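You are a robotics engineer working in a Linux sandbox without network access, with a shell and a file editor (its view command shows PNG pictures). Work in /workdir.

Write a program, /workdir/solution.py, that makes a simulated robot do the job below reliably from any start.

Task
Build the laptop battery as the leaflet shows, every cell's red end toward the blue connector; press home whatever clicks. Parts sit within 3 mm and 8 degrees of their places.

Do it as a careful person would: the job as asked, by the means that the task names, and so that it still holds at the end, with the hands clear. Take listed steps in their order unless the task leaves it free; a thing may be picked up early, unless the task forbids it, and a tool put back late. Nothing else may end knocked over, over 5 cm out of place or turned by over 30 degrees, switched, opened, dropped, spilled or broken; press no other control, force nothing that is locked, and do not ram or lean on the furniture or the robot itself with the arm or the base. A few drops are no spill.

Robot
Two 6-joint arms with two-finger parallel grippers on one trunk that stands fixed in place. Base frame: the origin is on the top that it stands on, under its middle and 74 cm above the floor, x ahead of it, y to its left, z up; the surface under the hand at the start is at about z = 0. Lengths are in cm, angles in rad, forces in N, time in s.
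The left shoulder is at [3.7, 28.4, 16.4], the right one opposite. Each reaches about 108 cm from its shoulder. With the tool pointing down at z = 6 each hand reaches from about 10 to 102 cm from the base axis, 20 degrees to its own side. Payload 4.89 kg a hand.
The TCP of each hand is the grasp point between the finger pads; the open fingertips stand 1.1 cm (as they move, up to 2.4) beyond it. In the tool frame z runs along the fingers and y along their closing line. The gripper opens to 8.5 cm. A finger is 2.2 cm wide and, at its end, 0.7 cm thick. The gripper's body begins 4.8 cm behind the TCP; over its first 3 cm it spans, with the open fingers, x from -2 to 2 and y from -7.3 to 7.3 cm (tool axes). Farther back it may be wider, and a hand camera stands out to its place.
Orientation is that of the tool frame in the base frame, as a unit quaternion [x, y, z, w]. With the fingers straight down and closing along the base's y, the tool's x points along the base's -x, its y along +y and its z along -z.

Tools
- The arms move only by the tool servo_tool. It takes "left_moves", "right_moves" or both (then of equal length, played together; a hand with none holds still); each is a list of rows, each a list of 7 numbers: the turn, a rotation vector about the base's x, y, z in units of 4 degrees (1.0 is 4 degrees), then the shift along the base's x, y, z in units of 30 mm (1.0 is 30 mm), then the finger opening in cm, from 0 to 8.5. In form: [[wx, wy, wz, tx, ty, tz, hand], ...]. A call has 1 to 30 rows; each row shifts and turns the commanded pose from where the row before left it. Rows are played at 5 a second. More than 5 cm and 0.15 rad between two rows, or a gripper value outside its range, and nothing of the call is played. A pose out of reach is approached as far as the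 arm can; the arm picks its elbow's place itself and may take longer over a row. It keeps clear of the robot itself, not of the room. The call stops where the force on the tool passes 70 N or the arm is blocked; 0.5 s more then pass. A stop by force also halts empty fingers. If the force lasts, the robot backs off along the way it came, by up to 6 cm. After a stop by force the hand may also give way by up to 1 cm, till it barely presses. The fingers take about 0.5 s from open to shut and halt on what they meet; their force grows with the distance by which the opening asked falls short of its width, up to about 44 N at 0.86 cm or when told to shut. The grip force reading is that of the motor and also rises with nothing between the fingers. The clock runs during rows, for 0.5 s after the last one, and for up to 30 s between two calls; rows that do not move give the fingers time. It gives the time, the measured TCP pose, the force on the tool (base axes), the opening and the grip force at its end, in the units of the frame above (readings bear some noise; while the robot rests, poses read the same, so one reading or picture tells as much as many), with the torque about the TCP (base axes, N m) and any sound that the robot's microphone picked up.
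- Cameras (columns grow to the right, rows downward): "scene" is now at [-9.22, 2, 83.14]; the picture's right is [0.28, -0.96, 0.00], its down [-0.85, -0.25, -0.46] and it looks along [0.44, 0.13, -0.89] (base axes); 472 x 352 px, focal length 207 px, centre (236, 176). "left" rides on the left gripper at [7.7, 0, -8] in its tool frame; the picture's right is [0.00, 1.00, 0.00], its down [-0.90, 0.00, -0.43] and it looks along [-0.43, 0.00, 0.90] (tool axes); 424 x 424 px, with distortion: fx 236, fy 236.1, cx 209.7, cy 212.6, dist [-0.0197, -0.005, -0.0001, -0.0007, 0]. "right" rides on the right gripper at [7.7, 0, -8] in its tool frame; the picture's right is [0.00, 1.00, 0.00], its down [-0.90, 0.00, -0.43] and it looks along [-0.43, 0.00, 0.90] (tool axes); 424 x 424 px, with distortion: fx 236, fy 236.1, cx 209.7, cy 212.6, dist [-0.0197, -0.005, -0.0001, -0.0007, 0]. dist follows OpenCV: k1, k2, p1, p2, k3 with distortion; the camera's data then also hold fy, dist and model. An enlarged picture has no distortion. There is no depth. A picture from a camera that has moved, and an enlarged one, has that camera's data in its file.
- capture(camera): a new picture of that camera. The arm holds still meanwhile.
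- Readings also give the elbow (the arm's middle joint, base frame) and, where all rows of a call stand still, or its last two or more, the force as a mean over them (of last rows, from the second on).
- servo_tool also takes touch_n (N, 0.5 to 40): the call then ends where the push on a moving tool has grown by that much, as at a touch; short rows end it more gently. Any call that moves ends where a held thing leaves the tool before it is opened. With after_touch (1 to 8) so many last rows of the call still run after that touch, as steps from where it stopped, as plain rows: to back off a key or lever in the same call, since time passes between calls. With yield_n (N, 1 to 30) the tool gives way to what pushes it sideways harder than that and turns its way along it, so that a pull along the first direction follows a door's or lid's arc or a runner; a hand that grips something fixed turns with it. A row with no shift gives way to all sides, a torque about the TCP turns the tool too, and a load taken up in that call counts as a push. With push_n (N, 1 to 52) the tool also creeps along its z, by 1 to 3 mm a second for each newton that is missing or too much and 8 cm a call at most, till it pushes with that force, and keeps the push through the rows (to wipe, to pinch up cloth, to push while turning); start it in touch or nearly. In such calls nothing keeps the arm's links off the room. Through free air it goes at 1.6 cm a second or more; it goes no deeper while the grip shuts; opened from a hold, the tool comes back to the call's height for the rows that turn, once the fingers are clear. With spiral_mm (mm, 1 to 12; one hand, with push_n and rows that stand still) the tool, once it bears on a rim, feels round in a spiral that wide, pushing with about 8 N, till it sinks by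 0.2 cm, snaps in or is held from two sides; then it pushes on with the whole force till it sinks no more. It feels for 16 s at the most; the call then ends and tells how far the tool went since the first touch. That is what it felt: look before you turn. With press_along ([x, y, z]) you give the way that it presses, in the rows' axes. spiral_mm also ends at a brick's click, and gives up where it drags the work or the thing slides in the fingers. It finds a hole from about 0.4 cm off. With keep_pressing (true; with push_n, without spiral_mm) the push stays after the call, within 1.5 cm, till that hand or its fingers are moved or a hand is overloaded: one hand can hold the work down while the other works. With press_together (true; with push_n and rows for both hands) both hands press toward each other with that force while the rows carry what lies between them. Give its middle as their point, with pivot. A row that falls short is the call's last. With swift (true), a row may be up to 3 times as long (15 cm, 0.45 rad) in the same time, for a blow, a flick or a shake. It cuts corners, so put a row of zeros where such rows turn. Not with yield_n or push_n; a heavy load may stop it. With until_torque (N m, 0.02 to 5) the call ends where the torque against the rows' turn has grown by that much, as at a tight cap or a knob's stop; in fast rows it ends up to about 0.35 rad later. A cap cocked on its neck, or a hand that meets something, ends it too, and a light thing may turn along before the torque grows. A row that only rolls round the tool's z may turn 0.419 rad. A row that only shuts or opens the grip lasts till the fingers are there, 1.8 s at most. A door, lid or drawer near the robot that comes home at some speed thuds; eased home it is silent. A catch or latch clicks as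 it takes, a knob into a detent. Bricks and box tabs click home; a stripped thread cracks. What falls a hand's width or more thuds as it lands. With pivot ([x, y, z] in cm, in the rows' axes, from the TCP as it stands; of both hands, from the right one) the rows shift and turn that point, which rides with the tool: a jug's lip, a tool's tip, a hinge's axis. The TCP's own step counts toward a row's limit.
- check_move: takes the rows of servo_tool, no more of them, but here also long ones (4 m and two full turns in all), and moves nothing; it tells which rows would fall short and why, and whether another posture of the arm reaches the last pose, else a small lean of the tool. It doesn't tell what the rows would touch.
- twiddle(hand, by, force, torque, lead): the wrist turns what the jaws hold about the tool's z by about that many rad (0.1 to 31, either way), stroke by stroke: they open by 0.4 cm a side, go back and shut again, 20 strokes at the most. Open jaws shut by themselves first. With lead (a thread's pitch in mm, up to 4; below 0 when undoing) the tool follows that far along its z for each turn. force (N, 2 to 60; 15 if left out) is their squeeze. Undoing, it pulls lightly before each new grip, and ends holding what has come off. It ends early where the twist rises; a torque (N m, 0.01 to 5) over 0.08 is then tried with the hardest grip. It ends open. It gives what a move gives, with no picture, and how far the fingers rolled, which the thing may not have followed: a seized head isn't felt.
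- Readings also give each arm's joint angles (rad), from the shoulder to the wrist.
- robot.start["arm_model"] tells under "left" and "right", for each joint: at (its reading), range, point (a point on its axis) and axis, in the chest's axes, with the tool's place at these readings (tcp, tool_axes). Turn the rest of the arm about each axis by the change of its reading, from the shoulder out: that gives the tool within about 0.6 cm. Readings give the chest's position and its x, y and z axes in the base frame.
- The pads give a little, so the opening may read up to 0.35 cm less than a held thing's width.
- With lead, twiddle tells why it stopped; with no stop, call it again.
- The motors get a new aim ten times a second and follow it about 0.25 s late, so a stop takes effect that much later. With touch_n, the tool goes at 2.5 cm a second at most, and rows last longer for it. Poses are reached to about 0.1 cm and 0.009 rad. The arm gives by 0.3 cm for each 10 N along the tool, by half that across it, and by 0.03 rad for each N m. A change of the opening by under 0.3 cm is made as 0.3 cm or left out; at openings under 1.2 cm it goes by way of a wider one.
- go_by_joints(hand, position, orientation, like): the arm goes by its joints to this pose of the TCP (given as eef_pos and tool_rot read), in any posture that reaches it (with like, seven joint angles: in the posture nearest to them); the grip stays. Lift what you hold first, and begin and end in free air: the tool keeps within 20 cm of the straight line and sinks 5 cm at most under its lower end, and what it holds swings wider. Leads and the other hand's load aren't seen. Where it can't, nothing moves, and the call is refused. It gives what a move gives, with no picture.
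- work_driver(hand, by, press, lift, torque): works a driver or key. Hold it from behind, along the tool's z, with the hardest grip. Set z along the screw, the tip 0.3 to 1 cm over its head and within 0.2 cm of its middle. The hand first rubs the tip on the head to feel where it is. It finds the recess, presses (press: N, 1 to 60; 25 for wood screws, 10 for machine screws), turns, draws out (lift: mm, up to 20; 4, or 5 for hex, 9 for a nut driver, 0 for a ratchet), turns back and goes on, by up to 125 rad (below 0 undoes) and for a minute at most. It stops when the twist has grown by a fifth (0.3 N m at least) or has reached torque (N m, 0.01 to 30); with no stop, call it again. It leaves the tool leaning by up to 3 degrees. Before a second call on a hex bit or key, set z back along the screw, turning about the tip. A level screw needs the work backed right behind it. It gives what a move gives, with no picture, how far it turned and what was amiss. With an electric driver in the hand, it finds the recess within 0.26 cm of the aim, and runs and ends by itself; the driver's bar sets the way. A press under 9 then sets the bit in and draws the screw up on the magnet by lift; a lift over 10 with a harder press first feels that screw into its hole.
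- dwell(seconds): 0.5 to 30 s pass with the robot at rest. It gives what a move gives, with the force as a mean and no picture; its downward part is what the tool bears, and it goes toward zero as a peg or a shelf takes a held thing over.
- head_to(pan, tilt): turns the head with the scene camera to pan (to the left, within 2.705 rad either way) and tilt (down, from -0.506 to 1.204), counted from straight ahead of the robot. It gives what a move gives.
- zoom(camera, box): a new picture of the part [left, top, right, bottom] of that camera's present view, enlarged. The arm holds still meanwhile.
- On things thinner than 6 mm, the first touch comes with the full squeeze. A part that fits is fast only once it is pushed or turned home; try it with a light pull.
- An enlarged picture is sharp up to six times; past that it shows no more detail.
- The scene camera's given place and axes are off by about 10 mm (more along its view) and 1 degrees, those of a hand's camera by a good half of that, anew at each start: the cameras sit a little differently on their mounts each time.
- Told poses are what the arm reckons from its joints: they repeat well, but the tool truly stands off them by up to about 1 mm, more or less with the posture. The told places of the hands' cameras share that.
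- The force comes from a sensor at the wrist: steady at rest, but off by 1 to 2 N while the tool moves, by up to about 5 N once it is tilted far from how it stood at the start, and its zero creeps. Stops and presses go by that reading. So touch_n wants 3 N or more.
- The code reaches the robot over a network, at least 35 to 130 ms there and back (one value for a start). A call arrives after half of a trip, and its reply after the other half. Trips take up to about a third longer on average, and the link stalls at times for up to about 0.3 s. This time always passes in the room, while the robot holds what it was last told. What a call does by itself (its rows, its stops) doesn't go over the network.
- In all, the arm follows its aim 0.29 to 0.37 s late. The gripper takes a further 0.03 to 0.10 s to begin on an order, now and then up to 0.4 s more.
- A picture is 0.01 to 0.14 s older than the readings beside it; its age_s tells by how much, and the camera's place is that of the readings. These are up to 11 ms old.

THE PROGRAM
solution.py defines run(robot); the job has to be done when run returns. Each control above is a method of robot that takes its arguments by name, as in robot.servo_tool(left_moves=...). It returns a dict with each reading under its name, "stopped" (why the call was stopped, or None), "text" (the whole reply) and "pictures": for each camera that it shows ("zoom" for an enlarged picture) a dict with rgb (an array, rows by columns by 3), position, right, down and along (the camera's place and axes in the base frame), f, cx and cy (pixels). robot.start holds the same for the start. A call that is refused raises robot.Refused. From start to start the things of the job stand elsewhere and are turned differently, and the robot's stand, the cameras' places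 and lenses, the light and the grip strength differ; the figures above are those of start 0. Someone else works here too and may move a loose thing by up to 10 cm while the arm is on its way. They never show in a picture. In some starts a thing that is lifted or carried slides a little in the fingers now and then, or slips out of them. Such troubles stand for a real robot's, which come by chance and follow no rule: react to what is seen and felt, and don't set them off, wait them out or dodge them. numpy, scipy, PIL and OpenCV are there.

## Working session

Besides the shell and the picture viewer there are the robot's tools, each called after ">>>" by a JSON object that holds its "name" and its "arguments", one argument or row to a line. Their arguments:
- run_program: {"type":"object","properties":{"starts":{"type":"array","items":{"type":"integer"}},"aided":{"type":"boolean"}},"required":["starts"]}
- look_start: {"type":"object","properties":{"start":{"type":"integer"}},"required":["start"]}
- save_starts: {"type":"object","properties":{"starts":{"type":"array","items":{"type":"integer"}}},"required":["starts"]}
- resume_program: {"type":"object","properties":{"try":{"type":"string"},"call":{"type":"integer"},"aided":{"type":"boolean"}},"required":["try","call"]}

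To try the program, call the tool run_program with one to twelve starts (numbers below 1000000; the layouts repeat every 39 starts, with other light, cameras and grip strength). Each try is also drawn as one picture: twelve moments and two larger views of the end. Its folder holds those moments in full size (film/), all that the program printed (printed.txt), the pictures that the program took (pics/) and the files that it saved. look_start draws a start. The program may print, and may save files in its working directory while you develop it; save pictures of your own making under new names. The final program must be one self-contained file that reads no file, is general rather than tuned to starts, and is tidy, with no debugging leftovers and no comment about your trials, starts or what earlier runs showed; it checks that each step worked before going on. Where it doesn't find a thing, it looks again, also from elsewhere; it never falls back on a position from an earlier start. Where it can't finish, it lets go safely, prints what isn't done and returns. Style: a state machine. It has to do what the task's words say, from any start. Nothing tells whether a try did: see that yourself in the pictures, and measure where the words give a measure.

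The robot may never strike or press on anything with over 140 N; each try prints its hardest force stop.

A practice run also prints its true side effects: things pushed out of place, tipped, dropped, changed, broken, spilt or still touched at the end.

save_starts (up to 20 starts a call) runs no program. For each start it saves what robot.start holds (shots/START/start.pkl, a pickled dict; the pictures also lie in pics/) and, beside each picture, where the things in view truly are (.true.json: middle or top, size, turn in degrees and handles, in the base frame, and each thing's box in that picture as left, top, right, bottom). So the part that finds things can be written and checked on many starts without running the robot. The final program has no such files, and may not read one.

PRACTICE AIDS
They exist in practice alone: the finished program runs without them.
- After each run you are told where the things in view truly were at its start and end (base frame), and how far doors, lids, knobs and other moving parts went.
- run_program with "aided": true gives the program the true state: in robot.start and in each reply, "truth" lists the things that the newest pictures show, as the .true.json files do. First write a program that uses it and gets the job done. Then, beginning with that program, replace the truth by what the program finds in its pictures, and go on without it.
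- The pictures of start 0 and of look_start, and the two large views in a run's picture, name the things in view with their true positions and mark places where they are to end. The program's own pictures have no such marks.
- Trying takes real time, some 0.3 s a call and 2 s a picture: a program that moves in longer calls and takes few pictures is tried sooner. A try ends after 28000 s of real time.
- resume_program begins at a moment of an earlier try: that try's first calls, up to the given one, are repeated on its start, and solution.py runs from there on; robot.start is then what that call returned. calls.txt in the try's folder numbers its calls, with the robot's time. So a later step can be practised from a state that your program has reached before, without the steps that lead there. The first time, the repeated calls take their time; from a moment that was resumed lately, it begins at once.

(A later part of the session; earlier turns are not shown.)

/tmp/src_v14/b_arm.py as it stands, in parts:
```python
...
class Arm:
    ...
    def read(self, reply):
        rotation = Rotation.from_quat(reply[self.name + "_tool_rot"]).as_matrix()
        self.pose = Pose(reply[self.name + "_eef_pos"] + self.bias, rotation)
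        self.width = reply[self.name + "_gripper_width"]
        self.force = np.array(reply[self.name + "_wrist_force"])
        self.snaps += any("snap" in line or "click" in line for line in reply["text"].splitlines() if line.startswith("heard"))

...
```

View /tmp/m.png

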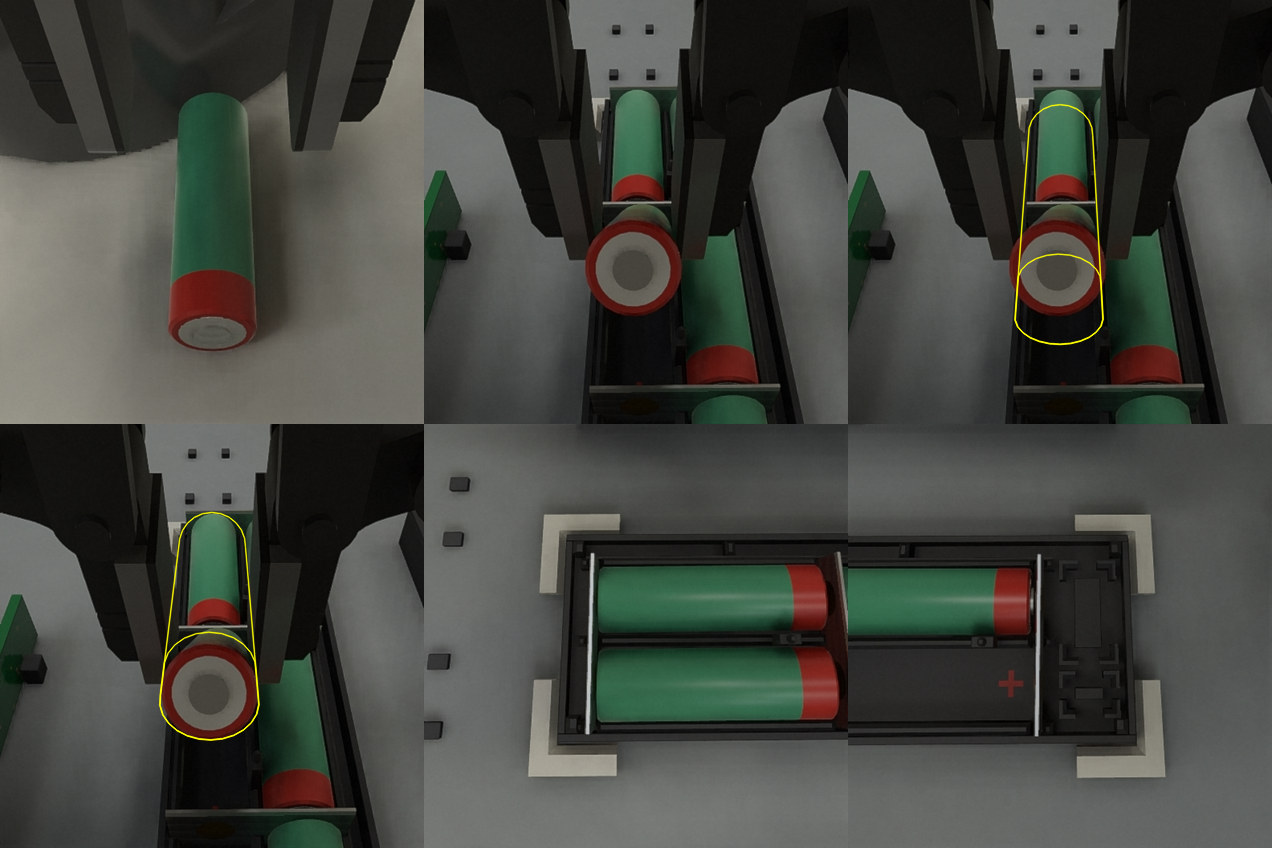

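```bash
cd /workdir && cat src/f_bench.py; grep -n "def fit" -A62 src/c_vision.py
```

```text
# ---------------------------------------------------------------- what is known of the bench

class Bench:
    """The job board with all that stands on it and round it."""

    # The holders that stand on the job board, as (middle, size) in the shell's frame.
    HOLDERS = ([((u, -6.5, 0.4), (1.5, 1.0, 0.8)) for u in (17.5, 21.3, 25.1, 28.9)]
               + [((u, -8.0, 0.4), (0.9, 1.7, 0.8)) for u in (-4, 4)]
               + [((u, 1.7, 0.4), (1.2, 2.5, 0.8)) for u in (18.0, 23.2, 28.4)])
    # Flat stretches of the board where a part can be put down, in the same frame.
    CLEARINGS = ([(u, v) for u in (21, 25, 17.5, 29) for v in (8, 10.5)] + [(u, v) for u in (-19, -24, -29) for v in (9, 11)]
                 + [(u, -10) for u in (11, -11, 0, 20)] + [(u, 9.5) for u in (0, 7, -7)])

    def __init__(self, shell, bases):
        self.board = self.shell = shell
        self.bases = bases      # of the arms, as wide as their feet
        self.sighted = False    # whether the shell has been measured since it was last touched
        self.places = leaflet_steps()
        self.parts, self.clutter, self.walls, self.rejected = [], [], [], []
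        self.misses = 0         # how often a part was not where it was expected
        self.leaflet = leaflet_pose(shell((2, 15.5, -1)), bearing(shell.R[:, 0]))
        self.leaflet_width = 64

    # where things are

    @property
    def top(self):
        return self.board.p[2]

    def over_board(self, p):
        return np.all(np.abs(self.board.local(p) - BOARD_MIDDLE)[:2] < BOARD_SIZE[:2] / 2)

    def over_shell(self, p, margin=0.0):
        return np.all(np.abs(self.shell.local(p))[:2] < SHELL_SIZE[:2] / 2 + margin)

    def on_bench(self, p):
        """Whether a point lies low, and where an arm can reach it."""
        return abs(p[2] - self.top) < 6 and any(np.linalg.norm((p - base.pose.p)[:2]) < SPAN for base in self.bases)

    def ground(self, p):
        return self.top - (0 if self.over_board(p) else BOARD_SIZE[2])

    def settle(self, view, point, height):
        """The spot along the line of sight to point that lies height over the shell, the board or the table."""
        on_shell, on_board, on_table = (view.at_height(view.project(point), self.top + rise + height) for rise in (1, 0, -BOARD_SIZE[2]))
        return on_shell if self.over_shell(on_shell) else on_board if self.over_board(on_board) else on_table

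    def lay(self, kind, views, pose, support):
        """The pose made to rest flat on the board, the table or a holder, if the views bear that out as well."""
        flat = laid_flat(pose)
        if flat.degrees_from(pose) < (22 if kind is CLAMP else 13) and not self.over_shell(pose.p):
            for ground in (self.top, self.top - BOARD_SIZE[2], self.top + 0.8)[:3 if kind is CLAMP else 2]:
                rise = ground + kind.extent(lowest_axis(pose)) - pose.p[2]
                if abs(rise) < 0.35:
                    resting, backing = fit(LEVEL_CLAMP if kind is CLAMP else kind, flat.raised(rise), views, LEVEL, reach=0.3)
                    if backing > support - (0.25 if kind is CIRCUIT else 0.15):
                        return resting, backing
        return pose, support

    def follow(self, board):
        """Takes all that is on the job board along with it, if a jolt has moved it."""
        if board is not None and (board.cm_from(self.board) > 0.4 or board.degrees_from(self.board) > 1):
            jolt = board @ self.board.inverse()
            for part in self.parts:
                part.pose = jolt @ part.pose if self.over_board(part.pose.p) else part.pose
            self.board = self.shell = board

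    def seats(self, place):
        """The poses, alike to look at, in which a part fills the place."""
        return [self.shell @ place.seat @ spin(UP, twin) for twin in place.kind.twins]

    def place_of(self, part):
        """The open place that a part has got into, and its seat there; or (None, None)."""
        for place in self.places:
            if place.kind is part.kind and not place.filled:
                for seat in self.seats(place):
                    off = np.abs(seat.local(part.pose.p))
                    if np.all(off < (0.5, 0.35, part.kind.caught + 0.15)) and part.kind.aligned(part.pose, seat):
                        return place, seat
        return None, None

    # what the arms keep clear of

    def floor(self):
        return [Solid(self.board @ Pose((0, 0, -6)), (300, 300, 10)), Solid(self.board @ Pose(BOARD_MIDDLE), BOARD_SIZE)]

    def leaflet_solids(self):
        sheet = vec(self.leaflet_width, LEAFLET_SIZE[1], 3)
        stand = flat_pose(self.leaflet.p, bearing(self.leaflet.R[:, 0]))
        return [Solid(self.leaflet @ Pose((0, sheet[1] / 2, -1.5)), sheet),
                Solid(stand @ Pose((0, 10.5, 0)), (self.leaflet_width, 20, 1))]

    def note_walls(self, left_view, right_view):
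        """Finds the room's walls in a wide view of each half of the bench; unless it shows, one is taken to be just behind the leaflet."""
        for view in (left_view, right_view):
            view.hide(self.leaflet_solids(), 1.5)
        behind = self.board.local(self.leaflet(LEAFLET_SIZE * Y))[1] + 2
        back = find_wall(left_view, self.board, Y) or find_wall(right_view, self.board, Y) or wall_at(self.board, Y, behind)
        self.walls = [back, *filter(None, (find_wall(left_view, self.board, -X), find_wall(right_view, self.board, X)))]

    def fitted(self, kinds=LOOSE_KINDS, without=None):
        return [place.kind.solid(self.seats(place)[0]) for place in self.places
                if place.filled and place.kind in kinds and place is not without]

    def battery(self, without=None):
        return ([Solid(self.shell.raised(0.6), (*SHELL_SIZE[:2], 1.2))] + self.fitted(without=without)
                + [Solid(self.shell @ Pose((peg, MIDDLE_RIB, 1.2)), (0.6, 0.4, 2.5)) for peg in PEGS])

    def things(self, without=None):
        """All that stands on the floor, but for one part or one filled place."""
        brackets = [Solid(self.board @ Pose((u * 11.9, v * 2.6, 0.25)), (2.2, 2.2, 0.5)) for u, v in product((-1, 1), repeat=2)]
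        holders = [Solid(self.board @ Pose(middle), size) for middle, size in self.HOLDERS]
        loose = [part.kind.solid(part.pose) for part in self.parts if part is not without]
        return MAST + self.walls + self.leaflet_solids() + self.clutter + brackets + holders + self.battery(without) + loose

    def bears(self, part, pose):
        """Whether the part, at that pose, lies on something and is not sunk into the board or the table."""
        body = pose(part.kind.points)
        gaps = [solid.distance(body).min() for solid in self.floor() + self.things(part)]
        return min(gaps) < 0.6 and min(gaps[:2]) > -0.45

    def hidden(self, eye, point):
        """Whether the leaflet, the mast or an arm's base stands between an eye and a point."""
        sight = np.linspace(eye, point, 60)
        return (any(solid.distance(sight).min() < 0 for solid in (self.leaflet_solids()[0], *MAST[1:]))
                or any(base.distance(sight).min() < -1.2 for base in self.bases))

    # the loose parts

    def known(self, kind):
        return [part for part in self.parts if part.kind is kind]

    def wanted(self, kind):
        """How many parts of a kind are still to be found."""
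        return sum(place.kind is kind and not place.filled for place in self.places) - len(self.known(kind))

    def neighbours(self, part):
        return [other for other in self.parts if other is not part and other.kind.solid(other.pose).distance(part.pose.p)[0] < 4]

    def accounted_for(self, kind, pose, but=None):
        """Whether something seen at pose is a thing that is known already, other than the part given."""
        lookalikes = {FUSE: (PLATE, CONNECTOR), CLAMP: (COVER,)}.get(kind, ())
        others = [part for part in self.parts if part is not but]
        known = self.fitted((kind, *lookalikes)) + [part.kind.solid(part.pose) for part in others if part.kind in lookalikes]
        alike = [part for part in others if part.kind is kind]
        near = 1.4 if but is None else min(1.4, but.pose.cm_from(pose))
        return (any(solid.distance(pose.p)[0] < 0.3 for solid in known)
                or any(solid.distance(pose.p)[0] < -0.5 for solid in self.clutter)
                or any(part.pose.cm_from(pose) < near for part in alike)
                or any(kind.solid(part.pose).distance(pose.p)[0] < 0.7 for part in alike if but is None or part.proven))

    def take_in(self, view, kinds=(COVER, *LOOSE_KINDS[:-1])):
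        """Adds the loose parts and the cloth that a picture shows."""
        for _, area, outline in view.blobs(view.tint("orange") > 0.5, self.top + 1):
            middle, length, width, heading = rectangle(outline)
            if area > 25 and width > 3:
                self.clutter.append(Solid(flat_pose(middle, heading), (length + 1, width + 1, 9)))
        for kind in kinds:
            if all(place.filled for place in self.places if place.kind is kind):
                continue
            for pose in kind.spot(view, self):
                plain = view.inside(view.project(pose.p), 8) and self.on_bench(pose.p) and not self.hidden(view.camera.p, pose.p)
                rejected = any(part.kind is kind and part.pose.cm_from(pose) < 1 for part in self.rejected)
                likely = self.wanted(kind) > 0 or not self.over_shell(pose.p, 1)
                if plain and likely and not rejected and not self.accounted_for(kind, pose):
                    self.parts.append(Part(kind, pose))

    def update(self, part, pose):
        """Notes where a part has been recognised, and strikes off what was only another sighting of it."""
        part.pose, part.proven = pose, True
        self.parts = [other for other in self.parts if other is part or other.kind is not part.kind or other.pose.cm_from(pose) > 1]

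    def note_neighbours(self, part, views):
        """Measures what lies round a part in close views of it."""
        self.take_in(views[0], (CELL, FUSE, CONNECTOR))
        for other in self.neighbours(part):
            if other.kind in (CELL, COVER, FUSE, CONNECTOR):
                kind = other.kind
                pose, support = kind.recognise(other, views, self) if isinstance(kind, Block) else kind.measure(other.pose, views)
                other.pose = pose if support > 0.5 else other.pose

    def strike_off(self, part):
        self.parts.remove(part)
        self.misses += 1
        if not part.proven:
            self.rejected.append(part)
156:def fit(kind, start, views, spread, frame=np.eye(3), reach=0.5):
157-    """Moves a model till its outline lies on the edges in the views; gives the pose and the share of the outline found.
158-
159-    spread tells how far the pose may be from start: in cm along, and in degrees about, the axes of frame.
160-    """
161-    spread = np.concatenate([spread[:3], np.radians(spread[3:])])
162-    delta, support = np.zeros(6), 0.0
163-
164-    def moved(d):
165-        return Pose(start.p + frame @ d[:3], Rotation.from_rotvec(frame @ d[3:]).as_matrix() @ start.R)
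166-
167-    for span in (reach, reach, reach / 2, max(reach / 4, 0.08), 0.07):
168-        pose = moved(delta)
169-        matches = [(view, *view.edges(points, pose, tint, sign, span))
170-                   for view in views for points, tint, sign in kind.outlines(view, pose)]
171-        matches = [m for m in matches if len(m[1])]
172-        if not matches:
173-            return start, 0.0
174-        found = np.concatenate([m[4] for m in matches])
175-        grain = np.concatenate([np.full(len(m[1]), np.hypot(0.012, 0.5 / m[0].scale(pose.p))) for m in matches])
176-
177-        def misses(d):
178-            at = moved(d)
179-            return np.concatenate([((view.project(at(spots)) - edge) * normals).sum(axis=1) / view.scale(pose.p)
180-                                   for view, spots, normals, edge, _ in matches])
181-
182-        for _ in range(4):
183-            miss = misses(delta)
184-            slopes = np.column_stack([(misses(delta + 1e-4 * e) - miss) / 1e-4 for e in np.eye(6)])
185-            weight = found / (1 + (miss / np.maximum(span / 3, grain)) ** 2) / (8 * grain ** 2)
186-            normal = slopes.T @ (slopes * weight[:, None]) + np.diag(spread ** -2.0)
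187-            delta = delta - np.linalg.solve(normal, slopes.T @ (weight * miss) + delta / spread ** 2)
188-        support = np.sum(found * np.exp(-(misses(delta) / (0.03 + 2 * grain)) ** 2)) / max(len(found), 12)
189-    return moved(delta), support
190-
191-
192-def outline_merit(view, plane, outline):
193-    """How well a line of points in the x, y plane of a pose runs along edges in a view, give or take a little shift."""
194-    shifts = np.array(list(product(np.arange(-10, 11) * 0.015, repeat=2)))
195-    channels, total = cv2.split(np.log(view.rgb + 0.03)), 0
196-    for a, b in zip(outline, outline[1:]):
197-        spots = np.linspace(a, b, round(np.linalg.norm(b - a) / 0.02))[1:-1] + shifts[:, None]
198-        step = 0.025 * unit(vec(b[1] - a[1], a[0] - b[0]))
199-        inner, outer = (view.project(plane.p + (spots + side * step) @ plane.R[:, :2].T) for side in (1, -1))
200-        contrast = np.linalg.norm([view.sample(channel, inner) - view.sample(channel, outer) for channel in channels], axis=0)
201-        total = total + np.sqrt(contrast).sum(axis=1)
202-    return total.max()
203-
204-
205-def triangulate(view_a, pixels_a, view_b, pixels_b):
206-    """Where the rays through matched pixels meet, and by how much they miss each other."""
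207-    a, b = view_a.rays(pixels_a), view_b.rays(pixels_b)
208-    gap = view_b.camera.p - view_a.camera.p
209-    across = np.cross(a, b)
210-    square = (across ** 2).sum(axis=1)
211-    along = (np.cross(gap, b) * across).sum(axis=1) / square
212-    return view_a.camera.p + a * along[:, None], np.abs(across @ gap) / np.sqrt(square)
213-
214-
215-def rectangle(outline):
216-    """Middle, length, width and heading of the smallest rectangle round a level outline."""
217-    (x, y), (a, b), heading = cv2.minAreaRect(outline[:, :2].astype(np.float32))
218-    return vec(x, y, outline[0, 2]), max(a, b), min(a, b), heading if a >= b else heading + 90
```

```bash
cd /workdir && cat > /tmp/h2.py <<'E'
import glob,re,collections
rows=collections.defaultdict(list)
for f in sorted(glob.glob('/workdir/runs/0[4-7]*/trace.txt')):
    L=open(f).read().split('\n'); st=''
    for i,l in enumerate(L):
        if l.startswith('['): st=l[1:l.index(']')]
        m=re.match(r'   #(\d+) (.*) v\[(\d+)\] sup (\S+)',l); n=re.match(r'   #(\d+) (.*) v\[(\d+)\] sup (\S+).* d(\[.*?\]) w(\[.*?\])',L[i+1]) if i+1<len(L) else None
        if st=='insert' and m and n and m[3]==n[3]:
            h=next((x for x in L[i+2:i+5] if 'HOLD' in x or 'ASTRAY' in x),'')
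            rows[m[2]].append((max(float(m[4]),float(n[4])),float(m[4]),float(n[4]),f.split('/')[-2],m[1],m[3],n[5],n[6],h[h.find('axes)')+5:].strip()[:40]))
for k,r in rows.items():
    r.sort(); print(k,len(r),'median',r[len(r)//2][0])
    for x in r[:12]: print('   ',x[1:])
E
python3 /tmp/h2.py; grep -h "spots" runs/0[5-7]*/trace.txt | awk '{print $2}' | sort -n | uniq -c | head -20
```

```text
cell 776 median 0.66
    (0.04, 0.29, '069_start30', '30', '34', '[-0.04  0.01 -1.77]', '[-0.  -7.9 -0. ]', '[ 0.75 -0.06  0.92] tilt 130; taken [0.0')
    (0.3, 0.34, '055_start215', '324', '97', '[-0.    0.01 -0.5 ]', '[ -0.  -11.1   0.1]', '[ 0.18 -0.1   0.09] tilt 18; taken [-0. ')
    (0.39, 0.37, '050_start182', '339', '101', '[-0.01 -0.02 -0.09]', '[ 0.   3.8 -0.2]', '[-0.05  0.    0.02] tilt 46; taken [-0.0')
    (0.07, 0.42, '070_start69', '349', '130', '[-0.03 -0.   -0.89]', '[-0.   7.4  0. ]', '[ 0.55 -0.08  0.7 ] tilt 138; taken [-0.')
    (0.37, 0.42, '055_start215', '295', '91', '[ 0.    0.02 -0.68]', '[ -0.1 -12.2   0.2]', '[ 0.13 -0.04  0.13] tilt 128; taken [ 0.')
    (0.37, 0.42, '065_start296', '293', '91', '[0.06 0.   0.31]', '[-0.   7.1  0. ]', '[ 0.21  0.02 -0.16] tilt 16; taken [-0.0')
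    (0.41, 0.43, '050_start196', '340', '101', '[-0.    0.02 -0.57]', '[ -0.1 -11.9   0.2]', '[-0.02  0.05  0.08] tilt 1; taken [-0.03')
    (0.44, 0.42, '050_start195', '323', '97', '[ 0.01  0.   -0.58]', '[ -0.1 -11.9   0.2]', '[-0.01 -0.02  0.  ] tilt 123; taken [ 0.')
    (0.44, 0.44, '058_start239', '310', '95', '[ 0.   -0.02  0.01]', '[ 0.  -0.4 -0.1]', '[-0.02 -0.05  0.12] tilt 0; taken [-0.  ')
    (0.41, 0.45, '045_start157', '194', '101', '[-0.    0.01 -0.58]', '[ -0.  -11.1   0.1]', '[-0.02  0.01 -0.06] tilt 0; taken [-0.06')
    (0.45, 0.44, '055_start234', '261', '85', '[-0.   -0.03 -0.03]', '[ 0.   1.6 -0.1]', '[ 0.22  0.1  -0.16] tilt 17; taken [ 0.0')
    (0.42, 0.46, '070_start76', '290', '93', '[ 0.   -0.03 -0.13]', '[ 0.   1.1 -0. ]', '[ 0.   -0.07  0.1 ] tilt 17; taken [-0. ')
act plate 536 median 0.76
    (0.57, 0.47, '050_start196', '34', '32', '[-0.01 -0.    0.33]', '[ 0.   0.7 -0. ]', '[0.05 0.03 0.05] tilt 0; taken [-0.02  0')
    (0.59, 0.56, '059_start255', '33', '32', '[-0.   -0.01  0.25]', '[ 0.   2.7 -0. ]', '[0.08 0.05 0.04] tilt 0; taken [-0.03  0')
    (0.59, 0.58, '054_start207', '34', '32', '[0.  0.  0.2]', '[ 0.1  4.3 -0.2]', '[ 0.04 -0.11  0.02] tilt 0; taken [ 0.01')
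    (0.6, 0.48, '059_start253', '33', '32', '[-0.    0.01  0.25]', '[ 0.   2.1 -0. ]', '[0.04 0.05 0.11] tilt 0; taken [ 0.02 -0')
    (0.6, 0.5, '055_start216', '33', '32', '[-0.    0.    0.26]', '[ 0.  -1.9 -0.1]', '[-0.04 -0.17  0.19] tilt 0; taken [ 0.02')
    (0.6, 0.58, '058_start241', '34', '32', '[-0.   -0.    0.23]', '[ 0.   3.6 -0.1]', '[ 0.03 -0.01  0.02] tilt 0; taken [0.02 ')
    (0.6, 0.6, '054_start204', '32', '32', '[-0.    0.    0.25]', '[ 0.1  2.3 -0.1]', '[-0.05  0.03  0.07] tilt 0; taken [-0.04')
    (0.62, 0.59, '070_start69', '35', '34', '[0.   0.   0.27]', '[-0.1  5.1  0.1]', '[ 0.02 -0.08  0.09] tilt 0; taken [-0.01')
    (0.62, 0.63, '049_start178', '34', '32', '[0.   0.   0.15]', '[ 0.2  4.3 -0.2]', '[-0.13  0.05  0.11] tilt 0; taken [-0.04')
    (0.63, 0.51, '059_start257', '34', '32', '[-0.01 -0.    0.32]', '[ 0.1  0.6 -0.1]', '[0.02 0.01 0.23] tilt 0; taken [0.02 0.0')
    (0.63, 0.6, '065_start295', '33', '32', '[0.   0.   0.13]', '[ 0.1  1.8 -0.2]', '[-0.01  0.02  0.04] tilt 0; taken [0.05 ')
    (0.63, 0.63, '050_start183', '32', '32', '[-0.   -0.    0.17]', '[ 0.1  3.4 -0.1]', '[ 0.08 -0.05  0.02] tilt 0; taken [-0.01')
rmal fuse 127 median 0.74
    (0.45, 0.49, '063_start280', '391', '123', '[ 0.   -0.    0.08]', '[ 0.  -0.1 -0. ]', '[-0.   -0.03  0.15] tilt 0; taken [-0.  ')
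    (0.49, 0.49, '050_start176', '410', '118', '[-0.    0.    0.02]', '[-0. -0.  0.]', '[-0.1   0.02  0.06] tilt 0; taken [ 0.02')
    (0.48, 0.5, '050_start196', '400', '119', '[ 0.   -0.    0.07]', '[0. 0. 0.]', '[-0.01  0.02  0.07] tilt 0; taken [-0.03')
    (0.49, 0.5, '049_start171', '379', '113', '[0.   0.   0.04]', '[ 0.  0. -0.]', '[ 0.02 -0.1   0.03] tilt 3; taken [-0.01')
    (0.5, 0.5, '058_start241', '394', '118', '[0.   0.   0.03]', '[-0.  0.  0.]', '[ 0.08 -0.01  0.05] tilt 2; taken [0.02 ')
    (0.52, 0.54, '045_start160', '231', '114', '[-0.    0.    0.06]', '[-0.  -0.2  0. ]', '[0.14 0.03 0.07] tilt 1; taken [ 0.01 -0')
    (0.54, 0.55, '054_start210', '390', '112', '[-0.   -0.    0.01]', '[ 0.  -0.3  0. ]', '[0.08 0.01 0.  ] tilt 0; taken [0.03 0.0')
    (0.56, 0.57, '063_start286', '432', '129', '[-0.   -0.   -0.02]', '[-0.  -0.7  0. ]', '[ 0.04 -0.    0.11] tilt 1; taken [ 0.01')
    (0.57, 0.57, '055_start234', '377', '113', '[-0.    0.    0.02]', '[-0.  -0.1  0. ]', '[-0.08  0.05  0.03] tilt 1; taken [ 0.01')
    (0.59, 0.54, '054_start207', '384', '114', '[-0.   -0.    0.04]', '[ 0.  -0.1  0. ]', '[0.04 0.01 0.04] tilt 2; taken [-0.    0')
    (0.51, 0.6, '061_start261', '424', '126', '[0.  0.  0.1]', '[-0.   0.2 -0. ]', '[ 0.14  0.04 -0.  ] tilt 6; taken [-0.04')
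    (0.59, 0.6, '059_start250', '402', '119', '[-0.   -0.01  0.03]', '[ 0.  -0.2 -0. ]', '[ 0.08 -0.02 -0.01] tilt 3; taken [ 0.04')
connector 126 median 0.9
    (0.64, 0.64, '061_start261', '458', '138', '[-0.01  0.01 -0.03]', '[-0.  -0.2 -0. ]', '[-0.05 -0.05  0.04] tilt 0; taken [-0.01')
    (0.66, 0.67, '070_start70', '455', '146', '[-0.    0.02  0.05]', '[-0.1  1.2  0. ]', '[-0.08  0.04  0.09] tilt 0; taken [-0.05')
    (0.67, 0.67, '049_start171', '412', '125', '[-0.    0.02 -0.06]', '[-0.   0.5  0. ]', '[-0.05 -0.04  0.02] tilt 0; taken [-0.02')
    (0.68, 0.69, '050_start200', '444', '139', '[-0.01  0.02  0.03]', '[-0.   0.6 -0. ]', '[-0.05  0.01  0.08] tilt 0; taken [0.   ')
    (0.69, 0.69, '063_start287', '424', '130', '[-0.   -0.    0.05]', '[-0.   0.5 -0. ]', '[-0.06 -0.02  0.04] tilt 0; taken [-0.02')
    (0.69, 0.71, '065_start297', '434', '131', '[0.   0.01 0.07]', '[ 0.   0.9 -0. ]', '[ 0.01 -0.08  0.12] tilt 0; taken [-0.03')
    (0.72, 0.75, '055_start234', '411', '126', '[0.   0.01 0.07]', '[-0.1  2.9  0.1]', '[-0.04  0.07 -0.02] tilt 1; taken [-0.04')
    (0.73, 0.75, '059_start258', '440', '132', '[-0.    0.01  0.03]', '[-0.   1.7  0. ]', '[0.01 0.02 0.05] tilt 1; taken [-0.04  0')
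    (0.76, 0.77, '070_start67', '485', '150', '[-0.    0.02  0.03]', '[-0.   0.7  0. ]', '[0.05 0.14 0.13] tilt 0; taken [ 0.    0')
    (0.77, 0.76, '054_start206', '440', '130', '[-0.    0.03 -0.03]', '[-0.1  1.3  0. ]', '[ 0.06 -0.03  0.06] tilt 0; taken [-0.  ')
    (0.77, 0.77, '058_start241', '425', '130', '[-0.   -0.    0.02]', '[-0.   0.7  0. ]', '[ 0.05  0.02 -0.01] tilt 0; taken [-0.02')
    (0.55, 0.78, '054_start204', '459', '141', '[-0.    0.02  0.32]', '[-0.  -0.5  0. ]', '[ 0.11 -0.08  0.32] tilt 0; taken [ 0.16')
ion board 128 median 0.66
    (0.33, 0.38, '058_start240', '457', '130', '[ 0.02 -0.01  0.46]', '[ 0.1 -5.3 -0.6]', '[-0.03 -0.06  0.04] tilt 3; taken [0.02 ')
    (0.41, 0.33, '055_start234', '471', '134', '[0.02 0.   0.39]', '[ 0.1 -5.9 -0.4]', '[-0.05 -0.03 -0.07] tilt 2; taken [-0.01')
    (0.41, 0.44, '063_start280', '484', '146', '[0.01 0.   0.24]', '[ 0.  -3.8 -0.1]', '[ 0.08 -0.05  0.09] tilt 3; taken [ 0.02')
    (0.44, 0.46, '055_start221', '508', '143', '[ 0. -0.  0.]', '[ 0.1 -0.5 -0.3]', '[-0.01 -0.03  0.06] tilt 2; taken [-0.02')
    (0.44, 0.49, '055_start218', '522', '144', '[ 0.01 -0.01  0.33]', '[ 0.1 -4.9 -0.2]', '[ 0.07 -0.03  0.02] tilt 1; taken [ 0.01')
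    (0.46, 0.49, '058_start246', '514', '144', '[ 0.02 -0.    0.34]', '[ 0.1 -5.1 -0.2]', '[-0.09 -0.02  0.02] tilt 1; taken [-0.02')
    (0.49, 0.46, '061_start276', '472', '135', '[ 0.01 -0.01 -0.28]', '[-0.  -1.3 -0.1]', '[-0.14  0.02 -0.03] tilt 4; taken [ 0.01')
    (0.49, 0.49, '054_start204', '518', '149', '[ 0.01 -0.03 -0.02]', '[-0.1 -0.9 -0.3]', '[-0.05  0.01  0.03] tilt 3; taken [-0.01')
    (0.52, 0.46, '045_start158', '344', '153', '[ 0.02 -0.01  0.34]', '[-0.1 -4.3  0.1]', '[-0.03  0.12  0.06] tilt 0; taken [-0.  ')
    (0.53, 0.49, '054_start206', '500', '138', '[0.02 0.   0.28]', '[ 0.1 -4.  -0.3]', '[ 0.09 -0.05  0.01] tilt 1; taken [ 0.01')
    (0.53, 0.51, '050_start199', '527', '154', '[0.02 0.   0.31]', '[ 0.1 -4.2 -0.2]', '[ 0.09 -0.03 -0.06] tilt 2; taken [ 0.01')
    (0.55, 0.53, '055_start215', '479', '136', '[ 0.   -0.01 -0.15]', '[-0.1  1.4 -0.1]', '[-0.02 -0.03  0.  ] tilt 2; taken [ 0.02')
ell clamp 380 median 0.77
    (0.55, 0.39, '059_start258', '536', '150', '[ 0.01  0.   -0.51]', '[-0.  -6.6  0. ]', '[-0.04 -0.02  0.21] tilt 0; taken [-0.  ')
    (0.56, 0.37, '070_start69', '604', '195', '[ 0.    0.   -0.72]', '[ 0.  -3.3  0. ]', '[-0.   -0.11  0.23] tilt 0; taken [-0.02')
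    (0.58, 0.34, '070_start69', '608', '198', '[ 0.    0.   -0.74]', '[-0.  -3.1  0. ]', '[-0.06 -0.11  0.21] tilt 0; taken [-0.01')
    (0.64, 0.33, '061_start261', '560', '160', '[ 0.   -0.   -0.74]', '[-0.  -3.3  0. ]', '[-0.01 -0.07  0.2 ] tilt 0; taken [ 0.01')
    (0.65, 0.55, '054_start206', '535', '148', '[ 0.03  0.01 -0.41]', '[ -0.  -14.    0.1]', '[-0.06 -0.09 -0.05] tilt 1; taken [-0.02')
    (0.65, 0.6, '058_start245', '542', '149', '[ 0.04  0.   -0.37]', '[ -0.  -13.9   0. ]', '[ 0.18  0.08 -0.  ] tilt 1; taken [ 0.02')
    (0.66, 0.47, '070_start69', '651', '212', '[ 0.03 -0.01 -0.5 ]', '[ -0.  -10.9  -0. ]', '[ 0.01 -0.08  0.02] tilt 1; taken [-0.03')
    (0.64, 0.67, '059_start257', '626', '176', '[ 0.   -0.01 -0.01]', '[-0.   2.6 -0. ]', '[ 0.05 -0.    0.03] tilt 1; taken [-0.  ')
    (0.66, 0.67, '061_start261', '580', '166', '[ 0.04  0.01 -0.51]', '[ -0.  -13.9   0.1]', '[-0.02 -0.06  0.01] tilt 2; taken [ 0.04')
    (0.67, 0.42, '063_start288', '543', '151', '[ 0.02  0.01 -0.66]', '[-0.  -8.4  0.1]', '[-0.07 -0.02  0.01] tilt 1; taken [-0.01')
    (0.67, 0.43, '055_start214', '528', '150', '[ 0.02  0.   -0.63]', '[ 0.  -9.4  0. ]', '[0.   0.   0.01] tilt 1; taken [-0.03 -0')
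    (0.67, 0.44, '054_start205', '548', '152', '[ 0.02  0.   -0.53]', '[  0.  -10.6   0. ]', '[0.05 0.09 0.05] tilt 1; taken [ 0.04  0')
per shell 165 median 0.9
    (0.34, 0.37, '046_start166', '173', '35', '[-0.25  0.04 -0.01]', '[-0.   0.4  0. ]', '')
    (0.37, 0.36, '046_start166', '174', '35', '[ 0.19  0.05 -0.01]', '[-0.   0.4  0. ]', '')
    (0.36, 0.41, '046_start166', '175', '35', '[ 0.21  0.05 -0.01]', '[-0.   0.4 -0.1]', '')
    (0.41, 0.43, '046_start166', '176', '35', '[ 0.29  0.05 -0.01]', '[-0.   0.5 -0.2]', '')
    (0.43, 0.46, '046_start166', '177', '35', '[ 0.34  0.04 -0.01]', '[-0.   0.5 -0.2]', '')
    (0.46, 0.46, '046_start166', '178', '35', '[ 0.27  0.04 -0.02]', '[-0.   0.4 -0.3]', '')
    (0.46, 0.48, '046_start166', '179', '35', '[-0.13  0.04 -0.02]', '[-0.   0.4 -0.3]', '')
    (0.5, 0.51, '045_start167', '378', '173', '[ 0.   -0.01  0.06]', '[-0.   0.2 -0.6]', '[ 6.45 -0.06 -0.01] tilt 0; taken [ 0.04')
    (0.53, 0.54, '045_start167', '384', '180', '[-0.   -0.02  0.09]', '[-0.   0.4 -0.2]', '[5.84 0.   0.01] tilt 0; taken [-0.03 -0')
    (0.55, 0.53, '046_start166', '196', '35', '[-0.29 -0.03 -0.02]', '[-0.  -0.4 -0.1]', '')
    (0.51, 0.56, '045_start167', '391', '187', '[ 0.01 -0.01  0.14]', '[-0.   0.6  0.4]', '[5.65 0.13 0.04] tilt 0; taken [ 0.    0')
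    (0.55, 0.57, '045_start167', '397', '194', '[ 0.01 -0.01  0.1 ]', '[-0.  -0.3 -0. ]', '[ 5.31 -0.01  0.15] tilt 0; taken [ 0.01')
      1 0
      3 4
      1 7
     11 8
      7 10
     10 11
      6 12
      6 13
      9 14
      9 15
      8 16
     12 17
     10 18
     14 19
     11 20
      9 21
     12 22
     16 23
     11 24
     13 25
```

```bash
cd /workdir && cut -c1-230 runs/069_start30/trace.txt | head -90; cat /tmp/x_hard.py; head -c 1500 runs/069_start30/printed.txt
```

```text
[survey] t=0 call=0 
[calibrate] t=5 call=5 
   mount left [6, 6, 6, 6, 6, 6, 6] rms 0.018 [29.83  5.54  1.02] y-90.01
   mount right [6, 6, 6, 6, 6, 6, 6] rms 0.009 [29.76  5.46  0.98] y-89.95
[take_stock] t=53 call=56 
   take_in v19 {'plate': 3, 'cell': 6, ' fuse': 1, 'ector': 1, 'board': 1, 'clamp': 2, 'shell': 1}
   take_in v21 {'cell': 6, ' fuse': 1, 'ector': 1, 'board': 1, 'shell': 1}
   take_in v24 {'cell': 6}
   take_in v25 {'cell': 6}
   take_in v26 {'cell': 2}
   take_in v27 {'cell': 1}
   leaflet [47.61  3.87  0.02] 43.0 clutter [array([ 31.27, -47.22,   2.02])] offset [0.07 0.07 0.03]
   plate [ 23.3 -12.    1.8] 90; clamp [ 31.6 -12.5   2. ] -81; plate [ 23.3 -15.8   1.8] 90; plate [ 23.4 -23.4   1.8] 90; plate [ 23.3 -19.6   1.8] 90; clamp [ 31.6 -17.7   2. ] -100; clamp [ 31.6 -22.9   2. ] -85; shell [39.5  
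[sound] t=62 call=72 
   feel (5,) touch left [ 0.05 -0.02  0.68] F [-0.1  0.   1.2] w 0.0 
   trim left [0.   0.   0.02]
   feel (5,) touch left [-0.02  0.05  0.67] F [ 0.1 -0.3  0.4] w 0.0 
   trim right [0.   0.   0.03]
   right [-11.65 -27.25  66.37]
[examine] t=95 call=89 cell [-7.75  0.85]
   shell v29 [29.85  5.51  1.02] y-89.94 d[0.03 0.02] [29.8, 5.5, 2.2]
   recognise cell v[31, 32] #20 sup 0.78 [ 8.55 30.83  0.92] y-93.4 t0.0 R2[ 0. -0.  1.] T[8.6, 30.8, 0.9] y-94 t141
   take_in v31 {'plate': -4}
   plan right fit cost 2.5 open 2.90 roll 13 z[-0.24  0.19 -0.95] 3.3s
[pick] t=127 call=111 
   #22 cell v[33] sup 0.81 [ 8.54 30.91  0.92] y-93.1 t0.0 d[-0.    0.08 -0.  ] w[-0.   0.   0.3] T[8.6, 30.8, 0.9] y-94 t141
   take w 1.80 (1.80) F [0.4 0.5 0.6]
[insert] t=142 call=120 
   #30 cell v[34] sup 0.04 [30.64 13.26  5.52] y-90.0 t0.0 d[-0. -0. -0.] w[-0.  0.  0.] T[30.7, 12.7, 4.5] y-92 t130
   #31 cell v[34] sup 0.29 [30.63 12.99  7.27] y-90.0 t8.0 d[-0.04  0.01 -1.77] w[-0.  -7.9 -0. ] T[30.7, 12.7, 4.5] y-92 t130
   HOLD cell truth-expected (tool axes) [ 0.75 -0.06  0.92] tilt 130; taken [0.03 0.   0.02]
   feel (5,) touch left [-0.07 -0.01  0.81] F [-0.5  0.2  0.5] w 1.8  in shell [ 0.01 -0.07  3.01] turn [ 0.07  0.   -0.06]
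   shell v35 [29.84  5.52  1.02] y-90.07 d[-0.01 -0.01] [29.8, 5.5, 2.2]
   !! stopped in row 24 (right hand): the held thing left the tool; the commanded pose is now the measured one t=160.9 [30.64 12.37  7.67]
insert: the part slipped out of the fingers
[recover] t=161 call=133 
   feel (20,) free left [0.04 0.   0.02] F [ 0.1  0.5 -0.7] w 0.6 
[examine] t=165 call=136 cell [-7.75  0.85]
   shell v37 [29.75  5.49  1.02] y-89.94 d[ 0.03 -0.09] [29.7, 5.5, 2.2]
   recognise cell v[39, 40] #54 sup 0.74 [32.14 12.54  2.89] y-124.5 t1.0 R2[0.02 0.   1.  ] T[32.1, 12.5, 2.9] y-124 t157
   take_in v39 {'plate': -4}
   plan left fit cost 0.0 open 2.90 roll -96 z[-0.01 -0.01 -1.  ] 0.9s
[pick] t=183 call=153 
   #56 cell v[41] sup 0.67 [32.15 12.49  2.89] y-123.2 t1.0 d[ 0.01 -0.05 -0.  ] w[ 0.  -0.   1.3] T[32.1, 12.5, 2.9] y-124 t157
   take w 1.80 (1.80) F [0.  0.4 0.9]
[insert] t=197 call=160 
   shell v42 [29.77  5.51  1.02] y-89.94 d[-0.02  0.02] [29.7, 5.5, 2.2]
   #65 cell v[44] sup 0.68 [30.6  13.2   5.44] y-89.8 t1.3 d[-0.01  0.03  0.  ] w[-0.   1.1 -0.1] T[30.6, 13.2, 5.4] y-90 t158
   #66 cell v[44] sup 0.68 [30.6  13.21  5.47] y-89.8 t1.8 d[ 0.    0.03 -0.03] w[-0.   1.5 -0. ] T[30.6, 13.2, 5.4] y-90 t158
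   HOLD cell truth-expected (tool axes) [-0.05 -0.01 -0.03] tilt 158; taken [-0.04 -0.03 -0.07]
   feel (5,) free left [ 0.07 -0.06  0.06] F [-0.2  0.4 -0.1] w 1.8  in shell [0.04 0.07 2.26] turn [0.32 0.   0.1 ]
   feel (4,) free left [ 0.04 -0.03  0.  ] F [0.1 0.2 0.3] w 1.8  in shell [0.01 0.04 0.4 ] turn [0.32 0.   0.1 ]
[press] t=221 call=176 
   feel (5,) touch left [0.04 0.02 0.7 ] F [-0.1  0.2  1.3] w 0.0 
   heights [-0.] snapped False
[check] t=227 call=180 
[leave] t=227 call=180 
Not done: cell at (-0.9, 0.8) cm from the shell's middle; cell at (6.0, 0.8) cm from the shell's middle; cell at (-7.7, -1.4) cm from the shell's middle; cell at (-0.9, -1.4) cm from the shell's middle; cell at (6.0, -1.4) cm from
   under the cover: [4] before None after None
   FINAL 4 cell [ 0.05 -0.02  0.  ] 0.0 157

def after(asm,name,r):
    if name=='sound':
        b=asm.bench
        if START%39==30:
            for p in b.places[:9]: p.filled=True
            b.parts=[p for p in b.parts if p.kind is not CELL or p.pose.p[0]<15]
        else:
            for p in b.places[:10]: p.filled=True
        for p in b.places: p.upright=[]
        Assembly.TRIES=TRIES_X
    if name=='check' or r=='insert' and START%39==30: return 'leave'
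    return r
TRIES_X=2
_known=Bench.known
Bench.known=lambda s,k:[p for p in _known(s,k) if k is not CELL or p.pose.p[0]<15 or p.proven]
_reaches=Arm.reaches
def reaches(self,stops):
    robot=self.robot; got={}
    class P:
        def __getattr__(s,k): return getattr(robot,k)
        def check_move(s,**k): got['r']=robot.check_move(**k); got['n']=len(list(k.values())[0]); return got['r']
    self.robot=P()
    try: r=_reaches(self,stops)
    finally: self.robot=robot
    if not r and got:
        g=min(stops,key=lambda s:s.p[2]); print('   REFUSED',self.name,g.p,'z',g.R[:,2],'x',g.R[:,0],'n',got['n'],got['r']['text'][:260].replace('\n',' '))
    return r
Arm.reaches=reaches
def after(asm,name,r):
    if name=='sound':
        b=asm.bench
        for p in b.places[:4]: p.filled=True
        for p in b.places: p.upright=[]
        b.parts.append(Part(CELL,flat_pose((8.5,30.9,0.6),-94)))
        for p in b.known(CELL)[:-1]: p.failures=9
        Assembly.TRIES=4
        asm.make_way(asm.left,vec(20,-30,0)); print('   right',asm.right.pose.p); asm.left.snap()
    if name=='check': return 'leave'
    return r
Bench.known=_known
real 215 s | 1 seen, off: [] | 2 notes: insert: the part slipped out of the fingers | Not done: cell at (-0.9, 0.8) cm from the shell's middle; cell at (6.0
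```

View /workdir/runs/069_start30/film.png

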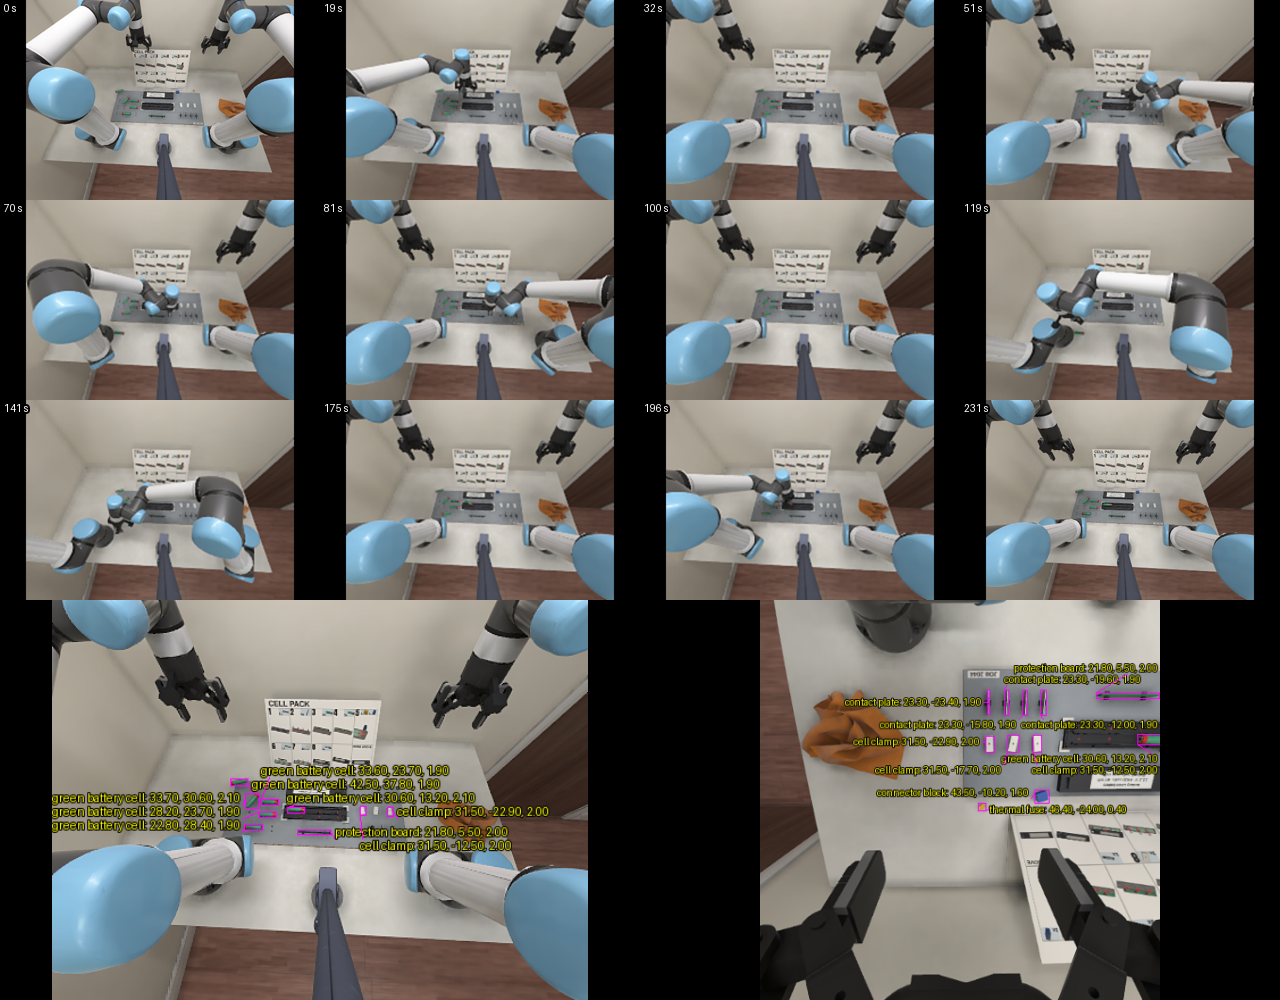

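```bash
cd /workdir && sed -n 110,126p runs/069_start30/calls.txt; cat > solution.py <<'E'
import numpy as np
from scipy.spatial.transform import Rotation
def run(robot):
    r=robot.start
    R=Rotation.from_quat(r['right_tool_rot']).as_matrix(); c=R[:,1]; up=np.array([0,0,1.])-c*c[2]; up/=np.linalg.norm(up)
    def tell(r):
        T=robot.capture(camera='right').get('truth',[])
        print(np.round(r['right_eef_pos'],2),r['right_wrist_force'],r['right_gripper_width'],[(t['centre'],t['yaw'],t['tilt']) for t in T if 'green' in t['name'] and t['centre'][0]<15])
    tell(r)
    for i in range(9):
        r=robot.servo_tool(right_moves=[[0,0,0,*(up*0.25/3),0]]*2); tell(r)
E
```

```text
110 127.3 s zoom
111 129.6 s check_move
112 131.7 s servo_tool
113 131.7 s zoom
114 133.1 s servo_tool
115 135.6 s servo_tool
116 136.9 s servo_tool
117 138.8 s servo_tool
118 140.1 s servo_tool
119 141.1 s servo_tool
120 142.2 s servo_tool
121 142.4 s check_move
122 146.7 s servo_tool
123 146.7 s zoom
124 148.3 s servo_tool
125 149.6 s servo_tool
126 149.7 s check_move
```

>>> {"name": "resume_program", "arguments": {
  "try": "069_start30",
  "call": 116,
  "aided": true
}}

```text
start 30: the program ran to its end; ended at 147 s after 19 calls; force stops 0; side effects: pack cell1 is still touched; picture: runs/071_start30/film.png
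truly, at the start (base frame, cm): green battery cell middle [22.8, 28.4, 1.9], turned 90.0 degrees; green battery cell middle [42.5, 37.8, 1.9], turned 109.0 degrees; green battery cell middle [28.2, 23.7, 1.9], turned -90.0 degrees; green battery cell middle [33.7, 30.6, 2.1], turned -28.0 degrees; green battery cell middle [33.6, 23.7, 1.9], turned -90.0 degrees; protection board middle [21.8, 5.5, 2.0], turned -90.0 degrees; cell clamp middle [31.5, -12.5, 2.0], turned -82.0 degrees; cell clamp middle [31.5, -17.7, 2.0], turned -100.0 degrees; cell clamp middle [31.5, -22.9, 2.0], turned -86.0 degrees; connector block middle [43.5, -10.2, 1.6], turned 9.0 degrees; thermal fuse middle [46.4, -24.0, 0.4], turned 38.0 degrees; upper battery shell middle [39.5, 5.5, 1.8], turned -90.0 degrees; battery leaflet middle [57.5, 4.0, 13.3], turned -89.0 degrees; lower battery shell middle [29.8, 5.5, 2.2], turned -90.0 degrees; grey job board middle [30.3, 5.5, 1.0], turned -90.0 degrees
truly, at the end (base frame, cm): green battery cell middle [22.8, 28.4, 1.9], turned 90.0 degrees; green battery cell middle [9.3, 30.5, 4.3], turned -83.0 degrees; green battery cell middle [42.5, 37.8, 1.9], turned 109.0 degrees; green battery cell middle [33.7, 30.6, 2.1], turned -28.0 degrees; green battery cell middle [33.6, 23.7, 1.9], turned -90.0 degrees; protection board middle [21.8, 5.5, 2.0], turned -90.0 degrees; cell clamp middle [31.5, -12.5, 2.0], turned -82.0 degrees; cell clamp middle [31.5, -22.9, 2.0], turned -86.0 degrees; connector block middle [43.5, -10.2, 1.6], turned 9.0 degrees; upper battery shell middle [39.5, 5.5, 1.8], turned -90.0 degrees; lower battery shell middle [29.8, 5.5, 2.2], turned -90.0 degrees; grey job board middle [30.3, 5.5, 1.0], turned -90.0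 degrees
[ 9.   29.93  3.1 ] [0.4, 0.5, 0.6] 1.8 [([8.5, 30.8, 0.9], -93.0, 142)]
[ 9.12 29.93  3.55] [0.3, 0.8, -0.4] 1.8 [([8.6, 30.8, 1.4], -93.0, 142)]
[ 9.21 29.93  4.08] [0.7, 0.5, -1.6] 1.8 [([8.7, 30.8, 1.9], -93.0, 142)]
[ 9.38 29.97  4.55] [0.2, 0.5, -0.7] 1.8 [([8.9, 30.8, 2.4], -93.0, 142)]
[ 9.46 29.95  4.8 ] [-0.5, 1.2, -5.4] 1.8 [([8.9, 30.8, 2.6], -93.0, 142)]
[ 9.56 29.88  5.35] [0.7, -1.9, -4.6] 1.8 [([9.0, 30.8, 3.0], -91.0, 141)]
[ 9.7  29.94  5.85] [0.5, 0.0, -4.4] 1.8 [([9.1, 30.7, 3.3], -89.0, 139)]
[ 9.81 29.97  6.34] [0.8, 0.7, -4.1] 1.8 [([9.2, 30.7, 3.6], -87.0, 136)]
[ 9.92 29.95  6.82] [1.1, 0.1, -4.1] 1.8 [([9.2, 30.6, 3.9], -85.0, 132)]
[10.05 29.98  7.36] [0.0, 0.3, -3.2] 1.8 [([9.3, 30.5, 4.3], -83.0, 128)]
```

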